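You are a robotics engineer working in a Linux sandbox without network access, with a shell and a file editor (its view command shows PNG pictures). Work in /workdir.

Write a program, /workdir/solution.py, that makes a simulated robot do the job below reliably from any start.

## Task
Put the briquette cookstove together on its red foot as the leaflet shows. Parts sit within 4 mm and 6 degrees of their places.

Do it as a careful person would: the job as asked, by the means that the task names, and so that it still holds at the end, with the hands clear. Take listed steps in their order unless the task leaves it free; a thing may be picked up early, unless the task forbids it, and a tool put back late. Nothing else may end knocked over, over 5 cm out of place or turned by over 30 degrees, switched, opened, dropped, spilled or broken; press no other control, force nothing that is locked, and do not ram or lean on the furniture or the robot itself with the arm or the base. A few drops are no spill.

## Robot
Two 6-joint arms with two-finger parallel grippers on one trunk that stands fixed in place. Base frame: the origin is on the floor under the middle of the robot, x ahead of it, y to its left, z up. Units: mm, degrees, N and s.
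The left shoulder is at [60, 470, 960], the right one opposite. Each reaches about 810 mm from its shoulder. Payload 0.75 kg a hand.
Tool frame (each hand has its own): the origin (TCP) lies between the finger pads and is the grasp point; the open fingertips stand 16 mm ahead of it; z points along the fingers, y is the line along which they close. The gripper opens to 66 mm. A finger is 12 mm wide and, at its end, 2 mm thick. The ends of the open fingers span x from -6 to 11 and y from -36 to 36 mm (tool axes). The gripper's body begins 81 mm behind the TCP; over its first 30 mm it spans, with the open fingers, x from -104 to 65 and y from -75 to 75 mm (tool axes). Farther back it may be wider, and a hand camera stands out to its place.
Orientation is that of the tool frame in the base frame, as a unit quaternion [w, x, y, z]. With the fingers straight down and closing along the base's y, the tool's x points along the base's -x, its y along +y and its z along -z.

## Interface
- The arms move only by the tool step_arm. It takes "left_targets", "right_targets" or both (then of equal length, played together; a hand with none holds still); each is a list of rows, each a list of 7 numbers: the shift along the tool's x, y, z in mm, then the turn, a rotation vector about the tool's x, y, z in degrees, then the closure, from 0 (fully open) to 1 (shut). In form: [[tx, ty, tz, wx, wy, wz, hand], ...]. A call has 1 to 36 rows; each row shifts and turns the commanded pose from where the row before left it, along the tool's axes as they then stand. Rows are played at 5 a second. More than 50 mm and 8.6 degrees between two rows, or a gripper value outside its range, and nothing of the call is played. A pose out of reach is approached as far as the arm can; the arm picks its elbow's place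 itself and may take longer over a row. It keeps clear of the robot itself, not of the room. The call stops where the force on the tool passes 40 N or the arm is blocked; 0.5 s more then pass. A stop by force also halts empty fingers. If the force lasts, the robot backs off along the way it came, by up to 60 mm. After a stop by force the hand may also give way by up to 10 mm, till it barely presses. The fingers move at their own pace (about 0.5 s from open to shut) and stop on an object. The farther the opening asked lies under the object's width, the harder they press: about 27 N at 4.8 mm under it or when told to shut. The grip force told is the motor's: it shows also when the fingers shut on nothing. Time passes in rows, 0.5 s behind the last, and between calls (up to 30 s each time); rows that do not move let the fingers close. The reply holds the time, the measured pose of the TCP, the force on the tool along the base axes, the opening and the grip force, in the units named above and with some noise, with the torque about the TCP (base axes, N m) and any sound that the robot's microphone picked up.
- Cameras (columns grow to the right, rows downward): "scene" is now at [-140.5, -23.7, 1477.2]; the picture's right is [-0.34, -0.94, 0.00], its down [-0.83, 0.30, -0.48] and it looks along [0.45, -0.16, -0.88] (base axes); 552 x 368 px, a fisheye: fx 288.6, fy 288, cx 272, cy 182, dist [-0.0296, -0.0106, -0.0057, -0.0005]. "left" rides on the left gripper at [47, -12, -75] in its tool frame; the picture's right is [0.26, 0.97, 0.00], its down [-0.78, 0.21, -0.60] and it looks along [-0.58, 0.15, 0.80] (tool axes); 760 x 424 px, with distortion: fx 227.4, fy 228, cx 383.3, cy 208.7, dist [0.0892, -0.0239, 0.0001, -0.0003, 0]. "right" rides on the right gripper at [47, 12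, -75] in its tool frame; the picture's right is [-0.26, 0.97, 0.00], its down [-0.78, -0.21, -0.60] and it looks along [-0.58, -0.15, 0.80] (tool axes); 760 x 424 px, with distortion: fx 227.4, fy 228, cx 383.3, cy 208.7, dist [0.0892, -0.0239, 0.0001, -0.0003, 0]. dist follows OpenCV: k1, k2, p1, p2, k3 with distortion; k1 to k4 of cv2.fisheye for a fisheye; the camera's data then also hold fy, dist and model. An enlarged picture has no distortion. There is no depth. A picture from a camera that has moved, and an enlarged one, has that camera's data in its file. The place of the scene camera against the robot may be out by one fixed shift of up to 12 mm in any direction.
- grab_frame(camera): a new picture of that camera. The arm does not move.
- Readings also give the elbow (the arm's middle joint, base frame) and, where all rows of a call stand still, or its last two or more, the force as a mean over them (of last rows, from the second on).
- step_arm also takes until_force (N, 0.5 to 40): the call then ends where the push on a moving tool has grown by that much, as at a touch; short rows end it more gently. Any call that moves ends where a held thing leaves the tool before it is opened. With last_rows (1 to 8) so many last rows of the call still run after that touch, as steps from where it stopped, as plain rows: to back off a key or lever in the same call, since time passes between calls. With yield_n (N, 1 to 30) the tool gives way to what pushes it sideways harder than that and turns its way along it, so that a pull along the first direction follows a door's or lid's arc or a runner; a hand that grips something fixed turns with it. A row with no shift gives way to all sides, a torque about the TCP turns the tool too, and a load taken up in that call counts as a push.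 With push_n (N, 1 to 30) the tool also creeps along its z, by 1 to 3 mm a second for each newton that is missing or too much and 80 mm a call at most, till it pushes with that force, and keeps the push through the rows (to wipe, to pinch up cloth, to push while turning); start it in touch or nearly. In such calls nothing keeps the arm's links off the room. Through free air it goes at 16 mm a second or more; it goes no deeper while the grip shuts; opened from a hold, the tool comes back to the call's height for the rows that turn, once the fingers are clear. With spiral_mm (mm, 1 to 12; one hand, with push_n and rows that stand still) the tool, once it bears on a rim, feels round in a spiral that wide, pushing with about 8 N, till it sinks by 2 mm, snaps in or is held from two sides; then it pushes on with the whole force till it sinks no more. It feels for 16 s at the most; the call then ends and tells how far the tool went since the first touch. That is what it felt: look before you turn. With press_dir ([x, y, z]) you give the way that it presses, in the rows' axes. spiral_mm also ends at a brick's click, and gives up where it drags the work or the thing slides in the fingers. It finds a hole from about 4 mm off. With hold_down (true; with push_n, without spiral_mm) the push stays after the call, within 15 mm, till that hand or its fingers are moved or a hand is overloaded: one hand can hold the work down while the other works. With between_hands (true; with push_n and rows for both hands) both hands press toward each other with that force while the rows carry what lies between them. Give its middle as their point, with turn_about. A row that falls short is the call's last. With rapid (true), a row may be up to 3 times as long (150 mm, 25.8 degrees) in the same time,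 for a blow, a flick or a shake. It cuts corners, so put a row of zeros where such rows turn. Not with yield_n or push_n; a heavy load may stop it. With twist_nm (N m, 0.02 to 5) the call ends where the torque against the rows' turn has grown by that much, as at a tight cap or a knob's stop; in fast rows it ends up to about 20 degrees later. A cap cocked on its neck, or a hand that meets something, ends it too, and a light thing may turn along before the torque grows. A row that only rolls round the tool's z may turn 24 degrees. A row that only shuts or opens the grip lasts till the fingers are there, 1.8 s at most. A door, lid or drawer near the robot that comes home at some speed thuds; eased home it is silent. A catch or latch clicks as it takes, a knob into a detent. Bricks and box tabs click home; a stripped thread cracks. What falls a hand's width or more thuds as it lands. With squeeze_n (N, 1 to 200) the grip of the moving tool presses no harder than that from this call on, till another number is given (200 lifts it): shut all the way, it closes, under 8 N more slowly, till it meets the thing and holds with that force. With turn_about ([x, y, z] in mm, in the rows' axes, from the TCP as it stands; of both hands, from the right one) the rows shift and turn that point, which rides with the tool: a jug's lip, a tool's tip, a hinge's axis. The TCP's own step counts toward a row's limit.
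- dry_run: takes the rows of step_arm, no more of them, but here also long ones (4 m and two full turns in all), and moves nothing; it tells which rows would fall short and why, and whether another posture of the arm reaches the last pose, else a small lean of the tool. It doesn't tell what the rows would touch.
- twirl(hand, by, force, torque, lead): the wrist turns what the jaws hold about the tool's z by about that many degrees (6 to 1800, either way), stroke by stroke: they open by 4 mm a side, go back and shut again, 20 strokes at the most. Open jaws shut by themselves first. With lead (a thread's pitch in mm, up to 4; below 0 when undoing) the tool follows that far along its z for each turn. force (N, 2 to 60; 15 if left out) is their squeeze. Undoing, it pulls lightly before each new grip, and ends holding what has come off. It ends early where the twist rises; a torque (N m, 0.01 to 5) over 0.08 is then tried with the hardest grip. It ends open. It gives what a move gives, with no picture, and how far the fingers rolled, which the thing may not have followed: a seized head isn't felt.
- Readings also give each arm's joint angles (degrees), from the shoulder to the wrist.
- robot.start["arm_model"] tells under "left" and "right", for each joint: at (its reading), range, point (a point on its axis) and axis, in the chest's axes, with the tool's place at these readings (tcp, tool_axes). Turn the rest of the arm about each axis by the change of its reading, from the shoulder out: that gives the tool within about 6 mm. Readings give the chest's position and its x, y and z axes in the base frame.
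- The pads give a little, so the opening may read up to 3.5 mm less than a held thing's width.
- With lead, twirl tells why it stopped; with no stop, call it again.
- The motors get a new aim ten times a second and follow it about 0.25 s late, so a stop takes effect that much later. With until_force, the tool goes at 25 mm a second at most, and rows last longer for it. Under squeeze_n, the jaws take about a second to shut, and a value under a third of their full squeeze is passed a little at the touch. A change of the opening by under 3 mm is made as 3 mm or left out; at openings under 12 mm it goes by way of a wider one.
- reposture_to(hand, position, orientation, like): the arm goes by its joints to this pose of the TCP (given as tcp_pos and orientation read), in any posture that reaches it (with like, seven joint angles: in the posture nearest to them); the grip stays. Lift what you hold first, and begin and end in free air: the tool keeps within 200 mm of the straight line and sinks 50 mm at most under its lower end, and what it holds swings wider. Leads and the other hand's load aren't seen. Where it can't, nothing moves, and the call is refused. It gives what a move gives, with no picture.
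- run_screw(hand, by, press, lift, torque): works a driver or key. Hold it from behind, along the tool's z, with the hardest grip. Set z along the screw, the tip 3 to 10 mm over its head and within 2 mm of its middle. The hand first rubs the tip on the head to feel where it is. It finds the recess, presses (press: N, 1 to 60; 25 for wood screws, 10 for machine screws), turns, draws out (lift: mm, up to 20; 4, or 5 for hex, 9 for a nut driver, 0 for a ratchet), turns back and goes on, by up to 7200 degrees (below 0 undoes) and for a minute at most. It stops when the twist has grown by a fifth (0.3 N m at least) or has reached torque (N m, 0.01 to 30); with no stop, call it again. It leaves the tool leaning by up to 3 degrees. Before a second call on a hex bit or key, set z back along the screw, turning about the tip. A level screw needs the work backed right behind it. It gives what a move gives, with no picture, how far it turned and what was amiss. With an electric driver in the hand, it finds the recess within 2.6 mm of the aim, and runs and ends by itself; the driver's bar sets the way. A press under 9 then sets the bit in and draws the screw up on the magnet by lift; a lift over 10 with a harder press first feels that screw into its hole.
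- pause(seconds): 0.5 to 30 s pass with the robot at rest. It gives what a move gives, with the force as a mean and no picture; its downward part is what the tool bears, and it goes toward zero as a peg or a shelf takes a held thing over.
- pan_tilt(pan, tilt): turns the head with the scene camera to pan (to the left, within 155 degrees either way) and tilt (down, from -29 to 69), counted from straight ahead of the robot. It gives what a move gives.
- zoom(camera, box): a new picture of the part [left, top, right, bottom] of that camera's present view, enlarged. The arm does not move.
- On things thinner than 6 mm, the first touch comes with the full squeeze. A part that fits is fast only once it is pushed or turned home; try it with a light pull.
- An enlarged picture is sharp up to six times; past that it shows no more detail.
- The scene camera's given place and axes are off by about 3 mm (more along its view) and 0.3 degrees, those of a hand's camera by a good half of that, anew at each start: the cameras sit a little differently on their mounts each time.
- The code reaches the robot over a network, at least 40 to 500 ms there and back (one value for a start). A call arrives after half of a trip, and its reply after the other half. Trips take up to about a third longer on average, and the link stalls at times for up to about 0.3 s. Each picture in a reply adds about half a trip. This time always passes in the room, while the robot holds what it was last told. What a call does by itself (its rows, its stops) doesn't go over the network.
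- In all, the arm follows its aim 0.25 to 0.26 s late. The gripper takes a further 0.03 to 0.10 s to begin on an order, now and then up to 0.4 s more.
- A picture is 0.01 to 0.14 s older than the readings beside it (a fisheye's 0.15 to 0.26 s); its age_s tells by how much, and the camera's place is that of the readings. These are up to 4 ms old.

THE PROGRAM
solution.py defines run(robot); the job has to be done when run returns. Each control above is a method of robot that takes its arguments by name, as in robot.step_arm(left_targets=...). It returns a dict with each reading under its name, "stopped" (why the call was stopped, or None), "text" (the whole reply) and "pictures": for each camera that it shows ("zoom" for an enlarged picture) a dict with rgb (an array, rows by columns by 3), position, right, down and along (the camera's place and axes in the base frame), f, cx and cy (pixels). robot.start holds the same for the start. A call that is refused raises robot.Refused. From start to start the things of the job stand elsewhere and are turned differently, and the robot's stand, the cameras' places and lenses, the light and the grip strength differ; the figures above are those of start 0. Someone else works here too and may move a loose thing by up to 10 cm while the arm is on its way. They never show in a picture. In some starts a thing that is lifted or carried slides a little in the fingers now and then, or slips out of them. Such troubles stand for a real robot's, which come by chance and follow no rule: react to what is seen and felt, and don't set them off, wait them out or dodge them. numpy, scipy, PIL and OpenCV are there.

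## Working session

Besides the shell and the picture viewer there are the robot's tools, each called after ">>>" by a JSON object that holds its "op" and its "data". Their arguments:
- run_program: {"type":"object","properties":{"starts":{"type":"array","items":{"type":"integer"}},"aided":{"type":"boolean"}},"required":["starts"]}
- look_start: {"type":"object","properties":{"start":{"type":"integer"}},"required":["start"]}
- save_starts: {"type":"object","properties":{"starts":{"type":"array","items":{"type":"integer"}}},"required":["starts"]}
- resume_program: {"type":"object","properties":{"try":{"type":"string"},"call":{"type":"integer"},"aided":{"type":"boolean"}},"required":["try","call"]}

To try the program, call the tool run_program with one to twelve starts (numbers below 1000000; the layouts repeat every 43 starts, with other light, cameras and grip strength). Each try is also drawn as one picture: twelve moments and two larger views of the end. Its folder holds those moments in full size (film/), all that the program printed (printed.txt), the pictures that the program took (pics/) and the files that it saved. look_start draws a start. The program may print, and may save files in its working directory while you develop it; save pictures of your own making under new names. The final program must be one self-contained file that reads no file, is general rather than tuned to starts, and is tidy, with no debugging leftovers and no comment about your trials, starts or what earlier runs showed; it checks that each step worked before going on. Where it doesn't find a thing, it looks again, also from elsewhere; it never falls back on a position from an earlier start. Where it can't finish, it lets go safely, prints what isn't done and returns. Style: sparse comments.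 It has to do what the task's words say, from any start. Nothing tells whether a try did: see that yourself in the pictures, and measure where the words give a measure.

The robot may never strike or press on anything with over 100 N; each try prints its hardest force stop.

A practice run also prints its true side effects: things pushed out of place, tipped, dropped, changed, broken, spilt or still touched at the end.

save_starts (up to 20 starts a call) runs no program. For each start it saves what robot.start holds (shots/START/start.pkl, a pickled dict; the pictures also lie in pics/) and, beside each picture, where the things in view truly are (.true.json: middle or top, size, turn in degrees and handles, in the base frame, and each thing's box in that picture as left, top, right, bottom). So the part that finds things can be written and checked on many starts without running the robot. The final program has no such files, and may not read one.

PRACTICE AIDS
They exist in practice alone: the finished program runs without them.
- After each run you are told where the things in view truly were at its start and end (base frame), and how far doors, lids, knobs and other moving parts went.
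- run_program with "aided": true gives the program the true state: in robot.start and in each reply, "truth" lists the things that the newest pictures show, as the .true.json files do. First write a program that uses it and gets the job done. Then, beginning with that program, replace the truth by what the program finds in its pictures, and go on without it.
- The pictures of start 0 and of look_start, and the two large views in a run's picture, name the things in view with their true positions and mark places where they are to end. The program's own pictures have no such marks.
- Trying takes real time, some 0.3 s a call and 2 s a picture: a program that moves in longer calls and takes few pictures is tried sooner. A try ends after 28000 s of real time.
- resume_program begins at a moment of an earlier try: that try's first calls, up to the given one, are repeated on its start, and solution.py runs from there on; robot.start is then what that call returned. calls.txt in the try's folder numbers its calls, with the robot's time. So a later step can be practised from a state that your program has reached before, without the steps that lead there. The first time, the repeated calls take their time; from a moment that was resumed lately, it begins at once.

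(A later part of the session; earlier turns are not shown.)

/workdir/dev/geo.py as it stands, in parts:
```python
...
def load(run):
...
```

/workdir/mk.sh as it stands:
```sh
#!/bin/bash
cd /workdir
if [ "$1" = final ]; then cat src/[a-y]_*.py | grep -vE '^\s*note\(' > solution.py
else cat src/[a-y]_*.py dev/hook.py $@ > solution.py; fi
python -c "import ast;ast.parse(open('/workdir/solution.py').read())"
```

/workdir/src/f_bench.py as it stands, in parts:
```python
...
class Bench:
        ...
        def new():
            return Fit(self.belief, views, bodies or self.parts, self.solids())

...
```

>>> {"op": "run_program", "data": {"starts": [42,83,84,1001,2002,3003,4004,5005,6006,7007,8008,9009]}}

```text
start 42: the program ran to its end; ended at 605 s after 452 calls; force stops 2, the hardest at 40 N; side effects: none; picture: runs/040_start42/film.png
truly, at the start (base frame, mm): stove foot middle [562.0, -150.0, 756.0], turned 103.0 degrees; ash cup middle [441.0, 133.0, 751.0], turned 87.0 degrees; pillar middle [606.0, 288.0, 778.0], turned -105.0 degrees; pillar middle [594.0, 241.0, 778.0], turned -105.0 degrees; pillar middle [581.0, 195.0, 778.0], turned -105.0 degrees; grate middle [563.0, 67.0, 749.0], turned 76.0 degrees; clay liner middle [720.0, 290.0, 776.0], turned -83.0 degrees; stove jacket middle [772.0, -286.0, 790.0], turned 72.0 degrees; top ring middle [660.0, -451.0, 755.0], turned 153.0 degrees; pot rest middle [532.0, -355.0, 770.0], turned -124.0 degrees; slotted holder middle [505.0, -395.0, 751.0], turned -124.0 degrees
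truly, at the end (base frame, mm): stove foot middle [506.0, -11.0, 756.0], turned 135.0 degrees; ash cup middle [506.0, -10.0, 765.0], turned 132.0 degrees; pillar middle [463.0, -54.0, 786.0], turned 179.0 degrees; pillar middle [564.0, -26.0, 786.0], turned -166.0 degrees; grate middle [514.0, -13.0, 815.0], turned -105.0 degrees; clay liner middle [504.0, -11.0, 847.0], turned -113.0 degrees; stove jacket middle [499.0, -199.0, 790.0], turned 25.0 degrees; top ring middle [660.0, -451.0, 755.0], turned 153.0 degrees; pot rest middle [532.0, -355.0, 770.0], turned -124.0 degrees; pot rest middle [505.0, -395.0, 770.0], turned -124.0 degrees; pot rest middle [478.0, -435.0, 770.0], turned -124.0 degrees; slotted holder middle [505.0, -395.0, 751.0], turned -124.0 degrees
Setback at the jacket: the right arm was stopped in row 5 (right hand): the force on the tool passed its limit at 40 N (the readings are from after the stop).
Setback at the jacket: the right arm was stopped in row 5 (right hand): the arm was blocked.
Setback at the jacket: the right arm was stopped in row 5 (right hand): the arm was blocked.
Setback at the search: a place is out of the right arm's reach.
Setback at the search: a place is out of the right arm's reach.
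Setback at the search: a place is out of the right arm's reach.
Setback at the search: a place is out of the right arm's reach.
Setback at the search: a place is out of the right arm's reach.
Setback at the search: a place is out of the right arm's reach.
Setback at the search: a place is out of the right arm's reach.
Stopped: a place is out of the right arm's reach. Not done: jacket, ring, rest, check.

start 83: the program ran to its end; ended at 984 s after 564 calls; force stops 0; side effects: none; picture: runs/040_start83/film.png
truly, at the start (base frame, mm): stove foot middle [502.0, -55.0, 756.0], turned -85.0 degrees; ash cup middle [664.0, 300.0, 751.0], turned 58.0 degrees; pillar middle [471.0, 344.0, 778.0], turned -122.0 degrees; pillar middle [445.0, 303.0, 778.0], turned -122.0 degrees; pillar middle [420.0, 263.0, 778.0], turned -122.0 degrees; grate middle [629.0, 146.0, 749.0], turned -1.0 degrees; clay liner middle [596.0, 409.0, 776.0], turned 57.0 degrees; stove jacket middle [618.0, -259.0, 790.0], turned 112.0 degrees; top ring middle [608.0, -426.0, 755.0], turned -148.0 degrees; pot rest middle [419.0, -309.0, 770.0], turned -62.0 degrees; pot rest middle [442.0, -351.0, 770.0], turned -62.0 degrees; pot rest middle [464.0, -394.0, 770.0], turned -62.0 degrees; pillar block middle [445.0, 303.0, 753.0], turned -122.0 degrees; slotted holder middle [442.0, -351.0, 751.0], turned -62.0 degrees
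truly, at the end (base frame, mm): stove foot middle [455.0, -24.0, 756.0], turned -68.0 degrees; ash cup middle [455.0, -25.0, 765.0], turned 49.0 degrees; grate middle [465.0, -20.0, 815.0], turned -69.0 degrees; stove jacket middle [456.0, -23.0, 861.0], turned 117.0 degrees; top ring middle [457.0, -23.0, 918.0], turned -69.0 degrees; pot rest middle [451.0, -63.0, 936.0], turned -9.0 degrees; pot rest middle [426.0, 2.0, 936.0], turned 51.0 degrees; pot rest middle [495.0, -9.0, 936.0], turned 111.0 degrees; slotted holder middle [442.0, -351.0, 751.0], turned -64.0 degrees; pillar block middle [446.0, 304.0, 753.0], turned -123.0 degrees
The stove is assembled.

start 84: the program ran to its end; ended at 1092 s after 596 calls; force stops 0; side effects: none; picture: runs/040_start84/film.png
truly, at the start (base frame, mm): stove foot middle [414.0, -167.0, 756.0], turned -101.0 degrees; ash cup middle [291.0, 66.0, 751.0], turned -5.0 degrees; pillar middle [414.0, 310.0, 778.0], turned -86.0 degrees; pillar middle [418.0, 262.0, 778.0], turned -86.0 degrees; pillar middle [421.0, 214.0, 778.0], turned -86.0 degrees; grate middle [426.0, 56.0, 749.0], turned -130.0 degrees; clay liner middle [650.0, 215.0, 776.0], turned -148.0 degrees; stove jacket middle [597.0, -200.0, 790.0], turned -84.0 degrees; top ring middle [654.0, -468.0, 755.0], turned -24.0 degrees; pot rest middle [364.0, -366.0, 770.0], turned -89.0 degrees; pot rest middle [365.0, -414.0, 770.0], turned -89.0 degrees; pot rest middle [366.0, -462.0, 770.0], turned -89.0 degrees; pillar block middle [418.0, 262.0, 753.0], turned -86.0 degrees; slotted holder middle [365.0, -414.0, 751.0], turned -89.0 degrees
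truly, at the end (base frame, mm): stove foot middle [349.0, -78.0, 756.0], turned -87.0 degrees; ash cup middle [351.0, -77.0, 765.0], turned -18.0 degrees; grate middle [359.0, -77.0, 815.0], turned -87.0 degrees; stove jacket middle [350.0, -78.0, 861.0], turned -21.0 degrees; top ring middle [351.0, -77.0, 918.0], turned 33.0 degrees; pot rest middle [329.0, -44.0, 936.0], turned 34.0 degrees; pot rest middle [333.0, -113.0, 936.0], turned -27.0 degrees; pot rest middle [391.0, -75.0, 936.0], turned -87.0 degrees; slotted holder middle [366.0, -416.0, 751.0], turned -88.0 degrees
Setback at the ring: the ring is not seen where it should be.
The stove is assembled.

start 1001: the program ran to its end; ended at 798 s after 615 calls; force stops 0; side effects: none; picture: runs/040_start1001/film.png
truly, at the start (base frame, mm): stove foot middle [568.0, -68.0, 756.0], turned 109.0 degrees; ash cup middle [386.0, -53.0, 751.0], turned 169.0 degrees; pillar middle [409.0, 308.0, 778.0], turned -92.0 degrees; pillar middle [407.0, 260.0, 778.0], turned -92.0 degrees; pillar middle [405.0, 212.0, 778.0], turned -92.0 degrees; grate middle [542.0, 165.0, 749.0], turned -100.0 degrees; clay liner middle [395.0, 61.0, 776.0], turned 111.0 degrees; stove jacket middle [636.0, -277.0, 790.0], turned 142.0 degrees; top ring middle [587.0, -482.0, 755.0], turned 112.0 degrees; pot rest middle [417.0, -274.0, 770.0], turned -72.0 degrees; pot rest middle [432.0, -319.0, 770.0], turned -72.0 degrees; pot rest middle [447.0, -365.0, 770.0], turned -72.0 degrees; pillar block middle [407.0, 260.0, 753.0], turned -92.0 degrees; slotted holder middle [432.0, -319.0, 751.0], turned -72.0 degrees
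truly, at the end (base frame, mm): stove foot middle [411.0, -28.0, 756.0], turned 81.0 degrees; ash cup middle [411.0, -27.0, 765.0], turned 175.0 degrees; pillar middle [449.0, 18.0, 786.0], turned -144.0 degrees; pillar middle [432.0, -84.0, 786.0], turned -50.0 degrees; grate middle [417.0, -20.0, 815.0], turned -40.0 degrees; clay liner middle [412.0, -28.0, 847.0], turned 144.0 degrees; stove jacket middle [410.0, -27.0, 861.0], turned -166.0 degrees; top ring middle [410.0, -27.0, 918.0], turned -159.0 degrees; pot rest middle [435.0, 4.0, 936.0], turned -39.0 degrees; pot rest middle [424.0, -64.0, 936.0], turned -159.0 degrees; pot rest middle [370.0, -20.0, 936.0], turned -100.0 degrees; slotted holder middle [429.0, -320.0, 751.0], turned -71.0 degrees; pillar block middle [408.0, 259.0, 753.0], turned -92.0 degrees
Setback at the foot: the liner is not seen where it should be.
The stove is assembled.

start 2002: the program ran to its end; ended at 980 s after 676 calls; force stops 0; side effects: none; picture: runs/040_start2002/film.png
truly, at the start (base frame, mm): stove foot middle [521.0, -164.0, 756.0], turned -168.0 degrees; ash cup middle [383.0, 20.0, 751.0], turned 39.0 degrees; pillar middle [409.0, 223.0, 778.0], turned -67.0 degrees; pillar middle [428.0, 179.0, 778.0], turned -67.0 degrees; pillar middle [447.0, 135.0, 778.0], turned -67.0 degrees; grate middle [590.0, 31.0, 749.0], turned 117.0 degrees; clay liner middle [560.0, 198.0, 776.0], turned 105.0 degrees; stove jacket middle [556.0, -354.0, 790.0], turned -56.0 degrees; top ring middle [694.0, -529.0, 755.0], turned -126.0 degrees; pot rest middle [389.0, -362.0, 770.0], turned -79.0 degrees; pot rest middle [399.0, -409.0, 770.0], turned -79.0 degrees; pot rest middle [408.0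, -456.0, 770.0], turned -79.0 degrees; slotted holder middle [399.0, -409.0, 751.0], turned -79.0 degrees; pillar block middle [428.0, 179.0, 753.0], turned -67.0 degrees
truly, at the end (base frame, mm): stove foot middle [421.0, -27.0, 756.0], turned 167.0 degrees; ash cup middle [421.0, -27.0, 765.0], turned 103.0 degrees; pillar middle [407.0, -85.0, 786.0], turned -43.0 degrees; grate middle [419.0, -36.0, 815.0], turned 167.0 degrees; clay liner middle [422.0, -27.0, 847.0], turned 62.0 degrees; stove jacket middle [420.0, -27.0, 861.0], turned 49.0 degrees; top ring middle [419.0, -26.0, 918.0], turned -74.0 degrees; pot rest middle [457.0, -16.0, 936.0], turned -74.0 degrees; pot rest middle [409.0, -65.0, 936.0], turned -14.0 degrees; pot rest middle [390.0, 1.0, 936.0], turned 46.0 degrees; slotted holder middle [399.0, -408.0, 751.0], turned -79.0 degrees
Setback at the liner: the liner is not seen where it should be.
The stove is assembled.

start 3003: the program ran to its end; ended at 762 s after 549 calls; force stops 0; side effects: none; picture: runs/040_start3003/film.png
truly, at the start (base frame, mm): stove foot middle [458.0, -74.0, 756.0], turned -89.0 degrees; ash cup middle [442.0, 97.0, 751.0], turned 160.0 degrees; pillar middle [327.0, 351.0, 778.0], turned -66.0 degrees; pillar middle [347.0, 307.0, 778.0], turned -66.0 degrees; pillar middle [366.0, 263.0, 778.0], turned -66.0 degrees; grate middle [580.0, 102.0, 749.0], turned 14.0 degrees; clay liner middle [464.0, 271.0, 776.0], turned 90.0 degrees; stove jacket middle [480.0, -289.0, 790.0], turned 81.0 degrees; top ring middle [569.0, -445.0, 755.0], turned 15.0 degrees; pot rest middle [356.0, -255.0, 770.0], turned -112.0 degrees; pot rest middle [338.0, -300.0, 770.0], turned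 -112.0 degrees; pot rest middle [320.0, -344.0, 770.0], turned -112.0 degrees; pillar block middle [347.0, 307.0, 753.0], turned -66.0 degrees; slotted holder middle [338.0, -300.0, 751.0], turned -112.0 degrees
truly, at the end (base frame, mm): stove foot middle [397.0, -29.0, 756.0], turned -69.0 degrees; ash cup middle [397.0, -30.0, 765.0], turned 122.0 degrees; grate middle [389.0, -23.0, 815.0], turned 52.0 degrees; clay liner middle [396.0, -29.0, 847.0], turned 89.0 degrees; stove jacket middle [398.0, -29.0, 861.0], turned 163.0 degrees; top ring middle [398.0, -29.0, 918.0], turned 52.0 degrees; pot rest middle [436.0, -15.0, 936.0], turned -68.0 degrees; pot rest middle [367.0, -4.0, 936.0], turned -129.0 degrees; pot rest middle [393.0, -69.0, 936.0], turned -9.0 degrees; pillar block middle [347.0, 307.0, 753.0], turned -66.0 degrees; slotted holder middle [338.0, -302.0, 751.0], turned -113.0 degrees
The stove is assembled.

start 4004: the program ran to its end; ended at 1052 s after 698 calls; force stops 0; side effects: none; picture: runs/040_start4004/film.png
truly, at the start (base frame, mm): stove foot middle [586.0, -78.0, 756.0], turned -161.0 degrees; ash cup middle [428.0, 93.0, 751.0], turned 93.0 degrees; pillar middle [473.0, 267.0, 778.0], turned -122.0 degrees; pillar middle [448.0, 226.0, 778.0], turned -122.0 degrees; pillar middle [422.0, 185.0, 778.0], turned -122.0 degrees; grate middle [620.0, 169.0, 749.0], turned 108.0 degrees; clay liner middle [621.0, 348.0, 776.0], turned -85.0 degrees; stove jacket middle [413.0, -57.0, 790.0], turned 3.0 degrees; top ring middle [653.0, -398.0, 755.0], turned 76.0 degrees; pot rest middle [466.0, -247.0, 770.0], turned -119.0 degrees; pot rest middle [443.0, -289.0, 770.0], turned -119.0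 degrees; pot rest middle [419.0, -331.0, 770.0], turned -119.0 degrees; pillar block middle [448.0, 226.0, 753.0], turned -122.0 degrees; slotted holder middle [443.0, -289.0, 751.0], turned -119.0 degrees
truly, at the end (base frame, mm): stove foot middle [446.0, -15.0, 756.0], turned -176.0 degrees; ash cup middle [446.0, -16.0, 765.0], turned 141.0 degrees; pillar middle [495.0, 19.0, 786.0], turned -75.0 degrees; grate middle [437.0, -10.0, 815.0], turned 64.0 degrees; stove jacket middle [445.0, -15.0, 861.0], turned -37.0 degrees; top ring middle [446.0, -15.0, 918.0], turned 65.0 degrees; pot rest middle [479.0, 8.0, 936.0], turned -55.0 degrees; pot rest middle [410.0, 2.0, 936.0], turned -115.0 degrees; pot rest middle [449.0, -55.0, 936.0], turned 4.0 degrees; slotted holder middle [443.0, -290.0, 751.0], turned -120.0 degrees
Setback at the rest: the right arm was stopped in row 7 (right hand): the held thing left the tool.
The stove is assembled.

start 5005: the program ran to its end; ended at 1287 s after 766 calls; force stops 0; side effects: none; picture: runs/040_start5005/film.png
truly, at the start (base frame, mm): stove foot middle [523.0, -60.0, 756.0], turned 146.0 degrees; ash cup middle [382.0, 165.0, 751.0], turned -44.0 degrees; pillar middle [372.0, 351.0, 778.0], turned -76.0 degrees; pillar middle [383.0, 305.0, 778.0], turned -76.0 degrees; pillar middle [394.0, 258.0, 778.0], turned -76.0 degrees; grate middle [645.0, 169.0, 749.0], turned -93.0 degrees; clay liner middle [502.0, 191.0, 776.0], turned -5.0 degrees; stove jacket middle [449.0, -502.0, 790.0], turned 121.0 degrees; top ring middle [671.0, -457.0, 755.0], turned -170.0 degrees; pot rest middle [391.0, -247.0, 770.0], turned -107.0 degrees; pot rest middle [377.0, -293.0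, 770.0], turned -107.0 degrees; pot rest middle [363.0, -339.0, 770.0], turned -107.0 degrees; slotted holder middle [377.0, -293.0, 751.0], turned -107.0 degrees; pillar block middle [383.0, 305.0, 753.0], turned -76.0 degrees
truly, at the end (base frame, mm): stove foot middle [395.0, -28.0, 756.0], turned -164.0 degrees; ash cup middle [396.0, -29.0, 765.0], turned -92.0 degrees; pillar middle [437.0, 15.0, 786.0], turned -32.0 degrees; pillar middle [411.0, -86.0, 786.0], turned -44.0 degrees; grate middle [402.0, -21.0, 815.0], turned -44.0 degrees; clay liner middle [396.0, -28.0, 847.0], turned 15.0 degrees; stove jacket middle [396.0, -28.0, 861.0], turned 136.0 degrees; top ring middle [396.0, -27.0, 918.0], turned -164.0 degrees; pot rest middle [424.0, 1.0, 936.0], turned -45.0 degrees; pot rest middle [358.0, -17.0, 936.0], turned -104.0 degrees; pot rest middle [407.0, -65.0, 936.0], turned -164.0 degrees; pillar block middle [385.0, 305.0, 753.0], turned -76.0 degrees; slotted holder middle [379.0, -292.0, 751.0], turned -107.0 degrees
Setback at the cup: the cup does not sit right.
Setback at the rest: the rest does not go into its place.
The stove is assembled.

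start 6006: the program ran to its end; ended at 891 s after 590 calls; force stops 0; side effects: none; picture: runs/040_start6006/film.png
truly, at the start (base frame, mm): stove foot middle [468.0, -101.0, 756.0], turned 100.0 degrees; ash cup middle [396.0, -285.0, 751.0], turned -99.0 degrees; pillar middle [319.0, 226.0, 778.0], turned -70.0 degrees; pillar middle [336.0, 181.0, 778.0], turned -70.0 degrees; pillar middle [352.0, 136.0, 778.0], turned -70.0 degrees; grate middle [527.0, 126.0, 749.0], turned 7.0 degrees; clay liner middle [654.0, 281.0, 776.0], turned -34.0 degrees; stove jacket middle [579.0, -297.0, 790.0], turned -69.0 degrees; top ring middle [581.0, -484.0, 755.0], turned -101.0 degrees; pot rest middle [373.0, -373.0, 770.0], turned -73.0 degrees; pot rest middle [387.0, -419.0, 770.0], turned -73.0 degrees; pot rest middle [401.0, -465.0, 770.0], turned -73.0 degrees; pillar block middle [336.0, 181.0, 753.0], turned -70.0 degrees; slotted holder middle [387.0, -419.0, 751.0], turned -73.0 degrees
truly, at the end (base frame, mm): stove foot middle [396.0, -31.0, 756.0], turned 46.0 degrees; ash cup middle [397.0, -30.0, 765.0], turned -84.0 degrees; pillar middle [353.0, 11.0, 786.0], turned -73.0 degrees; pillar middle [454.0, -14.0, 786.0], turned -135.0 degrees; grate middle [389.0, -24.0, 815.0], turned 46.0 degrees; stove jacket middle [397.0, -30.0, 861.0], turned -83.0 degrees; top ring middle [398.0, -30.0, 918.0], turned -75.0 degrees; pot rest middle [370.0, -1.0, 936.0], turned 45.0 degrees; pot rest middle [387.0, -68.0, 936.0], turned -15.0 degrees; pot rest middle [436.0, -19.0, 936.0], turned 105.0 degrees; slotted holder middle [387.0, -419.0, 751.0], turned -73.0 degrees
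The stove is assembled.

start 7007: the program ran to its end; ended at 736 s after 575 calls; force stops 0; side effects: none; picture: runs/040_start7007/film.png
truly, at the start (base frame, mm): stove foot middle [414.0, -167.0, 756.0], turned -101.0 degrees; ash cup middle [291.0, 66.0, 751.0], turned -5.0 degrees; pillar middle [414.0, 310.0, 778.0], turned -86.0 degrees; pillar middle [418.0, 262.0, 778.0], turned -86.0 degrees; pillar middle [421.0, 214.0, 778.0], turned -86.0 degrees; grate middle [426.0, 56.0, 749.0], turned -130.0 degrees; clay liner middle [649.0, 215.0, 776.0], turned -148.0 degrees; stove jacket middle [597.0, -200.0, 790.0], turned -84.0 degrees; top ring middle [654.0, -468.0, 755.0], turned -24.0 degrees; pot rest middle [364.0, -366.0, 770.0], turned -89.0 degrees; pot rest middle [365.0, -414.0, 770.0], turned -89.0 degrees; pot rest middle [366.0, -462.0, 770.0], turned -89.0 degrees; slotted holder middle [365.0, -414.0, 751.0], turned -89.0 degrees; pillar block middle [418.0, 262.0, 753.0], turned -86.0 degrees
truly, at the end (base frame, mm): stove foot middle [354.0, -84.0, 756.0], turned -83.0 degrees; ash cup middle [355.0, -85.0, 765.0], turned -27.0 degrees; grate middle [350.0, -93.0, 815.0], turned 157.0 degrees; stove jacket middle [355.0, -83.0, 861.0], turned -31.0 degrees; top ring middle [355.0, -83.0, 918.0], turned 36.0 degrees; pot rest middle [340.0, -119.0, 936.0], turned -24.0 degrees; pot rest middle [332.0, -50.0, 936.0], turned 37.0 degrees; pot rest middle [395.0, -78.0, 936.0], turned -84.0 degrees; slotted holder middle [366.0, -414.0, 751.0], turned -88.0 degrees; pillar block middle [418.0, 263.0, 753.0], turned -87.0 degrees
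The stove is assembled.

start 8008: the program ran to its end; ended at 967 s after 588 calls; force stops 0; side effects: none; picture: runs/040_start8008/film.png
truly, at the start (base frame, mm): stove foot middle [439.0, -50.0, 756.0], turned -8.0 degrees; ash cup middle [631.0, -72.0, 751.0], turned -24.0 degrees; pillar middle [370.0, 319.0, 778.0], turned -82.0 degrees; pillar middle [377.0, 272.0, 778.0], turned -82.0 degrees; pillar middle [383.0, 224.0, 778.0], turned -82.0 degrees; grate middle [561.0, 174.0, 749.0], turned 45.0 degrees; clay liner middle [627.0, 339.0, 776.0], turned 84.0 degrees; stove jacket middle [527.0, -228.0, 790.0], turned 111.0 degrees; top ring middle [531.0, -411.0, 755.0], turned 94.0 degrees; pot rest middle [400.0, -226.0, 770.0], turned -97.0 degrees; pot rest middle [393.0, -274.0, 770.0], turned -97.0 degrees; pot rest middle [387.0, -321.0, 770.0], turned -97.0 degrees; pillar block middle [377.0, 272.0, 753.0], turned -82.0 degrees; slotted holder middle [393.0, -274.0, 751.0], turned -97.0 degrees
truly, at the end (base frame, mm): stove foot middle [413.0, -13.0, 756.0], turned 5.0 degrees; ash cup middle [414.0, -14.0, 765.0], turned 25.0 degrees; grate middle [412.0, -3.0, 815.0], turned 5.0 degrees; stove jacket middle [413.0, -14.0, 861.0], turned 100.0 degrees; top ring middle [414.0, -15.0, 918.0], turned 125.0 degrees; pot rest middle [410.0, 25.0, 936.0], turned 5.0 degrees; pot rest middle [381.0, -38.0, 936.0], turned -55.0 degrees; pot rest middle [450.0, -32.0, 936.0], turned -115.0 degrees; slotted holder middle [393.0, -274.0, 751.0], turned -97.0 degrees; pillar block middle [377.0, 272.0, 753.0], turned -82.0 degrees
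The stove is assembled.

start 9009: the program ran to its end; ended at 920 s after 651 calls; force stops 0; side effects: none; picture: runs/040_start9009/film.png
truly, at the start (base frame, mm): stove foot middle [560.0, -48.0, 756.0], turned 129.0 degrees; ash cup middle [528.0, 140.0, 751.0], turned -62.0 degrees; pillar middle [466.0, 368.0, 778.0], turned -115.0 degrees; pillar middle [446.0, 324.0, 778.0], turned -115.0 degrees; pillar middle [426.0, 280.0, 778.0], turned -115.0 degrees; grate middle [683.0, 154.0, 749.0], turned 90.0 degrees; clay liner middle [598.0, 400.0, 776.0], turned -161.0 degrees; stove jacket middle [652.0, -246.0, 790.0], turned -21.0 degrees; top ring middle [600.0, -435.0, 755.0], turned -97.0 degrees; pot rest middle [466.0, -226.0, 770.0], turned -57.0 degrees; pot rest middle [492.0, -266.0, 770.0], turned -57.0 degrees; pot rest middle [518.0, -307.0, 770.0], turned -57.0 degrees; slotted holder middle [492.0, -266.0, 751.0], turned -57.0 degrees; pillar block middle [446.0, 324.0, 753.0], turned -115.0 degrees
truly, at the end (base frame, mm): stove foot middle [446.0, -28.0, 756.0], turned 75.0 degrees; ash cup middle [447.0, -28.0, 765.0], turned -78.0 degrees; grate middle [437.0, -25.0, 815.0], turned 75.0 degrees; stove jacket middle [447.0, -27.0, 861.0], turned 8.0 degrees; top ring middle [448.0, -26.0, 918.0], turned -45.0 degrees; pot rest middle [476.0, 3.0, 936.0], turned -45.0 degrees; pot rest middle [458.0, -64.0, 936.0], turned 15.0 degrees; pot rest middle [409.0, -16.0, 936.0], turned 75.0 degrees; pillar block middle [448.0, 326.0, 753.0], turned -115.0 degrees
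The stove is assembled.
```

View /workdir/runs/040_start42/film.png

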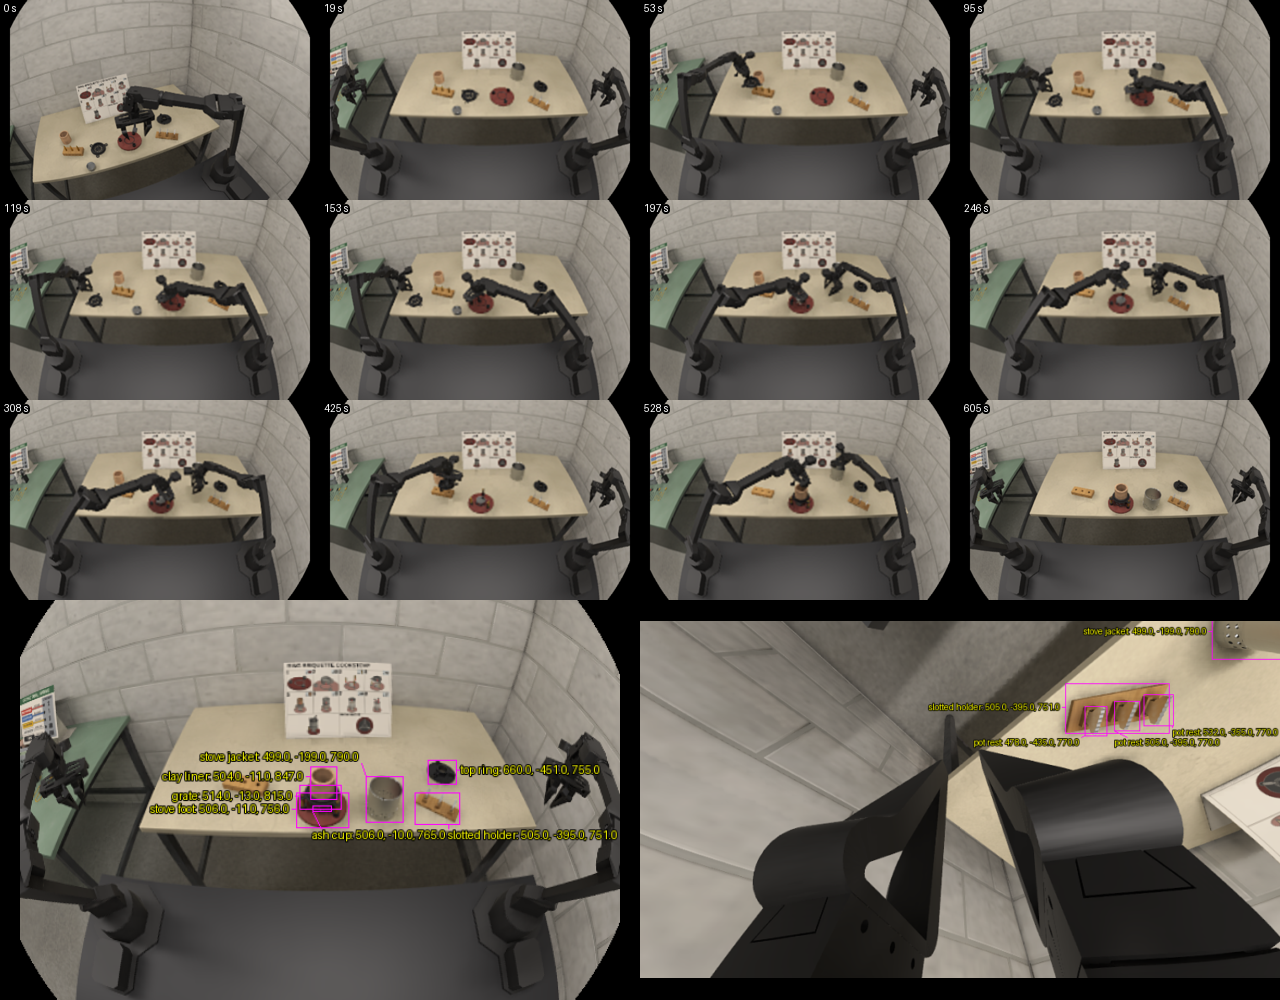

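```bash
cd /workdir; ls runs/040_start42 runs/040_start42/film; ls runs/040_start42/pics | tail -60 | tr '\n' ' '; tail -75 runs/040_start42/calls.txt | cut -c1-200; cat runs/040_start42/printed.txt | tail -20
```

```text
runs/040_start42:
calls.txt
film
film.png
pics
printed.txt
solution.py

runs/040_start42/film:
00_0s.png
01_19s.png
02_53s.png
03_95s.png
04_119s.png
05_153s.png
06_197s.png
07_246s.png
08_308s.png
09_425s.png
10_528s.png
11_605s.png
401_zoom.json 401_zoom.png 409_zoom.json 409_zoom.png 412_zoom.json 412_zoom.png 413_zoom.json 413_zoom.png 418_zoom.json 418_zoom.png 419_zoom.json 419_zoom.png 424_zoom.json 424_zoom.png 425_zoom.json 425_zoom.png 431_zoom.json 431_zoom.png 432_zoom.json 432_zoom.png 436_zoom.json 436_zoom.png 437_zoom.json 437_zoom.png 438_zoom.json 438_zoom.png 439_zoom.json 439_zoom.png 440_zoom.json 440_zoom.png 443_zoom.json 443_zoom.png 446_zoom.json 446_zoom.png 453_zoom.json 453_zoom.png 457_scene.json 457_scene.png 458_zoom.json 458_zoom.png 459_zoom.json 459_zoom.png 460_zoom.json 460_zoom.png 461_zoom.json 461_zoom.png 464_scene.json 464_scene.png 465_zoom.json 465_zoom.png 466_zoom.json 466_zoom.png 467_zoom.json 467_zoom.png 468_zoom.json 468_zoom.png 480_zoom.json 480_zoom.png 494_zoom.json 494_zoom.png 378 501.2 s zoom
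379 503.0 s step_arm
380 504.1 s step_arm
381 505.2 s step_arm
382 506.3 s step_arm
383 506.5 s zoom
384 506.9 s zoom
385 508.7 s step_arm
386 509.8 s step_arm
387 511.0 s step_arm
388 512.2 s step_arm
389 513.2 s step_arm
390 513.4 s zoom
391 513.7 s zoom
392 516.8 s step_arm
393 518.3 s step_arm
394 520.8 s step_arm
395 521.0 s zoom
396 521.3 s zoom
397 522.5 s zoom
398 522.8 s zoom
399 523.1 s zoom
400 528.1 s step_arm
401 528.3 s zoom
402 530.0 s step_arm
403 531.3 s step_arm
404 531.5 s zoom
405 532.9 s step_arm
406 534.0 s step_arm
407 535.1 s step_arm
408 536.6 s step_arm
409 538.8 s step_arm
410 540.0 s step_arm
411 540.2 s zoom
412 546.9 s step_arm
413 548.7 s step_arm
414 549.8 s step_arm
415 550.0 s grab_frame
416 550.3 s zoom
417 550.6 s zoom
418 551.0 s zoom
419 551.5 s zoom
420 553.6 s step_arm
421 554.6 s step_arm
422 554.9 s grab_frame
423 555.2 s zoom
424 555.5 s zoom
425 555.9 s zoom
426 556.3 s zoom
427 558.4 s step_arm
428 559.4 s step_arm
429 560.5 s step_arm
430 561.7 s step_arm
431 562.8 s step_arm
432 563.9 s step_arm
433 565.1 s step_arm
434 566.2 s step_arm
435 568.9 s step_arm
436 577.2 s step_arm
437 581.5 s step_arm
438 581.8 s zoom
439 583.5 s step_arm
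440 584.9 s step_arm
441 586.2 s step_arm
442 587.5 s step_arm
443 588.6 s step_arm
444 589.7 s step_arm
445 590.8 s step_arm
446 591.9 s step_arm
447 593.1 s step_arm
448 594.2 s step_arm
449 595.7 s step_arm
450 597.8 s step_arm
451 598.0 s zoom
452 604.4 s step_arm
Setback at the jacket: the right arm was stopped in row 5 (right hand): the force on the tool passed its limit at 40 N (the readings are from after the stop).
Setback at the jacket: the right arm was stopped in row 5 (right hand): the arm was blocked.
Setback at the jacket: the right arm was stopped in row 5 (right hand): the arm was blocked.
Setback at the search: a place is out of the right arm's reach.
Setback at the search: a place is out of the right arm's reach.
Setback at the search: a place is out of the right arm's reach.
Setback at the search: a place is out of the right arm's reach.
Setback at the search: a place is out of the right arm's reach.
Setback at the search: a place is out of the right arm's reach.
Setback at the search: a place is out of the right arm's reach.
Stopped: a place is out of the right arm's reach. Not done: jacket, ring, rest, check.
```

```bash
cd /workdir && python - <<'E'
from PIL import Image
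import json, numpy as np
d='runs/040_start42/pics/'
names=['440_zoom','443_zoom','446_zoom','453_zoom','457_scene','460_zoom','461_zoom','464_scene','467_zoom','468_zoom','480_zoom']
ims=[]
for n in names:
    im=Image.open(d+n+'.png').convert('RGB'); j=json.load(open(d+n+'.json')); print(n, im.size, np.round(j['position']), np.round(j['along'],2))
    if im.size[0]==760: im=im.rotate(180)
    ims.append(im.resize((int(im.size[0]*330/im.size[1]),330)))
W=Image.new('RGB',(1700,330*4)); x=y=0
for im in ims:
    if x+im.size[0]>1700: x=0;y+=330
    W.paste(im,(x,y)); x+=im.size[0]
W.save('/tmp/f42.png')
E
./mk.sh
```

```text
440_zoom (552, 552) [-120.   -0. 1496.] [ 0.67 -0.   -0.74]
443_zoom (760, 422) [ 670. -284.  902.] [ 0.9   0.4  -0.17]
446_zoom (760, 422) [ 668. -285.  881.] [ 0.9   0.4  -0.17]
453_zoom (760, 422) [ 671. -285.  901.] [ 0.9   0.4  -0.18]
457_scene (552, 368) [-120.   -0. 1496.] [ 0.67 -0.   -0.74]
460_zoom (552, 552) [-120.   -0. 1496.] [ 0.67 -0.   -0.74]
461_zoom (760, 422) [ 662. -289.  893.] [ 0.89  0.38 -0.23]
464_scene (552, 368) [-120.   -0. 1496.] [ 0.67 -0.   -0.74]
467_zoom (552, 552) [-120.   -0. 1496.] [ 0.67 -0.   -0.74]
468_zoom (760, 422) [ 653. -295.  886.] [ 0.88  0.37 -0.3 ]
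480_zoom (760, 422) [ 429. -130.  898.] [ 0.93 -0.34 -0.12]
```

>>> {"op": "run_program", "data": {"starts": [42,85,128]}}

```text
start 42: the program ran to its end; ended at 932 s after 762 calls; force stops 0; side effects: none; picture: runs/041_start42/film.png
truly, at the start (base frame, mm): stove foot middle [562.0, -150.0, 756.0], turned 103.0 degrees; ash cup middle [441.0, 133.0, 751.0], turned 87.0 degrees; pillar middle [606.0, 288.0, 778.0], turned -105.0 degrees; pillar middle [594.0, 241.0, 778.0], turned -105.0 degrees; pillar middle [581.0, 195.0, 778.0], turned -105.0 degrees; grate middle [563.0, 67.0, 749.0], turned 76.0 degrees; clay liner middle [720.0, 290.0, 776.0], turned -83.0 degrees; stove jacket middle [772.0, -286.0, 790.0], turned 72.0 degrees; top ring middle [660.0, -451.0, 755.0], turned 153.0 degrees; pot rest middle [532.0, -355.0, 770.0], turned -124.0 degrees; slotted holder middle [505.0, -395.0, 751.0], turned -124.0 degrees
truly, at the end (base frame, mm): stove foot middle [507.0, -14.0, 756.0], turned 135.0 degrees; ash cup middle [506.0, -14.0, 765.0], turned 131.0 degrees; pillar middle [565.0, -30.0, 786.0], turned -74.0 degrees; grate middle [516.0, -17.0, 815.0], turned -105.0 degrees; clay liner middle [745.0, 415.0, 777.0], turned -13.0 degrees; stove jacket middle [772.0, -286.0, 790.0], turned 72.0 degrees; top ring middle [660.0, -451.0, 755.0], turned 153.0 degrees; pot rest middle [532.0, -355.0, 770.0], turned -124.0 degrees; pot rest middle [505.0, -395.0, 770.0], turned -124.0 degrees; pot rest middle [478.0, -435.0, 770.0], turned -124.0 degrees; slotted holder middle [505.0, -395.0, 751.0], turned -124.0 degrees
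Setback at the liner: the left arm was stopped in row 8 (left hand): the held thing left the tool.
Setback at the search: a place is out of the left arm's reach.
Setback at the search: the liner is not to be found.
Setback at the search: the liner is not to be found.
Setback at the search: the liner is not to be found.
Setback at the search: the liner is not to be found.
Setback at the search: the liner is not to be found.
Setback at the search: the liner is not to be found.
Stopped: the liner is not to be found. Not done: liner, jacket, ring, rest, check.

start 85: the program ran to its end; ended at 1095 s after 729 calls; force stops 5, the hardest at 40 N; side effects: none; picture: runs/041_start85/film.png
truly, at the start (base frame, mm): stove foot middle [562.0, -150.0, 756.0], turned 103.0 degrees; ash cup middle [441.0, 133.0, 751.0], turned 87.0 degrees; grate middle [563.0, 67.0, 749.0], turned 76.0 degrees; clay liner middle [720.0, 290.0, 776.0], turned -83.0 degrees; stove jacket middle [772.0, -286.0, 790.0], turned 72.0 degrees; top ring middle [660.0, -451.0, 755.0], turned 153.0 degrees; pot rest middle [532.0, -355.0, 770.0], turned -124.0 degrees; pot rest middle [478.0, -435.0, 770.0], turned -124.0 degrees
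truly, at the end (base frame, mm): stove foot middle [498.0, -38.0, 756.0], turned 138.0 degrees; ash cup middle [499.0, -38.0, 765.0], turned 135.0 degrees; pillar middle [479.0, 19.0, 786.0], turned -132.0 degrees; pillar middle [458.0, -83.0, 786.0], turned -162.0 degrees; pillar middle [557.0, -50.0, 786.0], turned 168.0 degrees; grate middle [508.0, -40.0, 815.0], turned -102.0 degrees; clay liner middle [500.0, -37.0, 847.0], turned -123.0 degrees; stove jacket middle [499.0, -37.0, 861.0], turned -1.0 degrees; top ring middle [500.0, -36.0, 918.0], turned -100.0 degrees; pot rest middle [539.0, -44.0, 936.0], turned -100.0 degrees; pot rest middle [486.0, 1.0, 936.0], turned -161.0 degrees; pot rest middle [474.0, -67.0, 936.0], turned -40.0 degrees; slotted holder middle [505.0, -395.0, 751.0], turned -125.0 degrees
Setback at the jacket: the right arm was stopped in row 8 (right hand): the arm was blocked.
Setback at the jacket: the right arm was stopped in row 5 (right hand): the arm was blocked.
Setback at the jacket: the right arm was stopped in row 4 (right hand): the force on the tool passed its limit at 40 N (the readings are from after the stop).
Setback at the search: the right arm was stopped in row 5 (right hand): the force on the tool passed its limit at 40 N (the readings are from after the stop).
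Setback at the search: the right arm was stopped in row 5 (right hand): the force on the tool passed its limit at 40 N (the readings are from after the stop).
Setback at the search: the right arm was stopped in row 4 (right hand): the force on the tool passed its limit at 40 N (the readings are from after the stop).
Setback at the search: the right arm was stopped in row 6 (right hand): the force on the tool passed its limit at 40 N (the readings are from after the stop).
The stove is assembled.

start 128: the program ran to its end; ended at 981 s after 715 calls; force stops 2, the hardest at 40 N; side effects: none; picture: runs/041_start128/film.png
truly, at the start (base frame, mm): stove foot middle [562.0, -150.0, 756.0], turned 103.0 degrees; ash cup middle [441.0, 133.0, 751.0], turned 87.0 degrees; pillar middle [606.0, 288.0, 778.0], turned -105.0 degrees; pillar middle [594.0, 241.0, 778.0], turned -105.0 degrees; pillar middle [581.0, 195.0, 778.0], turned -105.0 degrees; grate middle [563.0, 67.0, 749.0], turned 76.0 degrees; clay liner middle [720.0, 290.0, 776.0], turned -83.0 degrees; stove jacket middle [772.0, -286.0, 790.0], turned 72.0 degrees; top ring middle [660.0, -451.0, 755.0], turned 153.0 degrees; pot rest middle [532.0, -355.0, 770.0], turned -124.0 degrees; pot rest middle [478.0, -435.0, 770.0], turned -124.0 degrees; pillar block middle [594.0, 241.0, 753.0], turned -105.0 degrees
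truly, at the end (base frame, mm): stove foot middle [498.0, -11.0, 756.0], turned 141.0 degrees; ash cup middle [497.0, -12.0, 765.0], turned 123.0 degrees; pillar middle [476.0, 45.0, 786.0], turned -144.0 degrees; pillar middle [557.0, -20.0, 786.0], turned -159.0 degrees; grate middle [508.0, -13.0, 815.0], turned -99.0 degrees; clay liner middle [497.0, -11.0, 847.0], turned -123.0 degrees; stove jacket middle [498.0, -12.0, 861.0], turned 60.0 degrees; top ring middle [499.0, -13.0, 918.0], turned -99.0 degrees; pot rest middle [484.0, 24.0, 936.0], turned -159.0 degrees; pot rest middle [538.0, -19.0, 936.0], turned -99.0 degrees; pot rest middle [474.0, -44.0, 936.0], turned -39.0 degrees; slotted holder middle [505.0, -396.0, 751.0], turned -124.0 degrees
Setback at the jacket: the right arm was stopped in row 6 (right hand): the arm was blocked.
Setback at the jacket: the right arm was stopped in row 3 (right hand): the force on the tool passed its limit at 40 N (the readings are from after the stop).
Setback at the jacket: the right arm was stopped in row 5 (right hand): the force on the tool passed its limit at 40 N (the readings are from after the stop).
The stove is assembled.
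```

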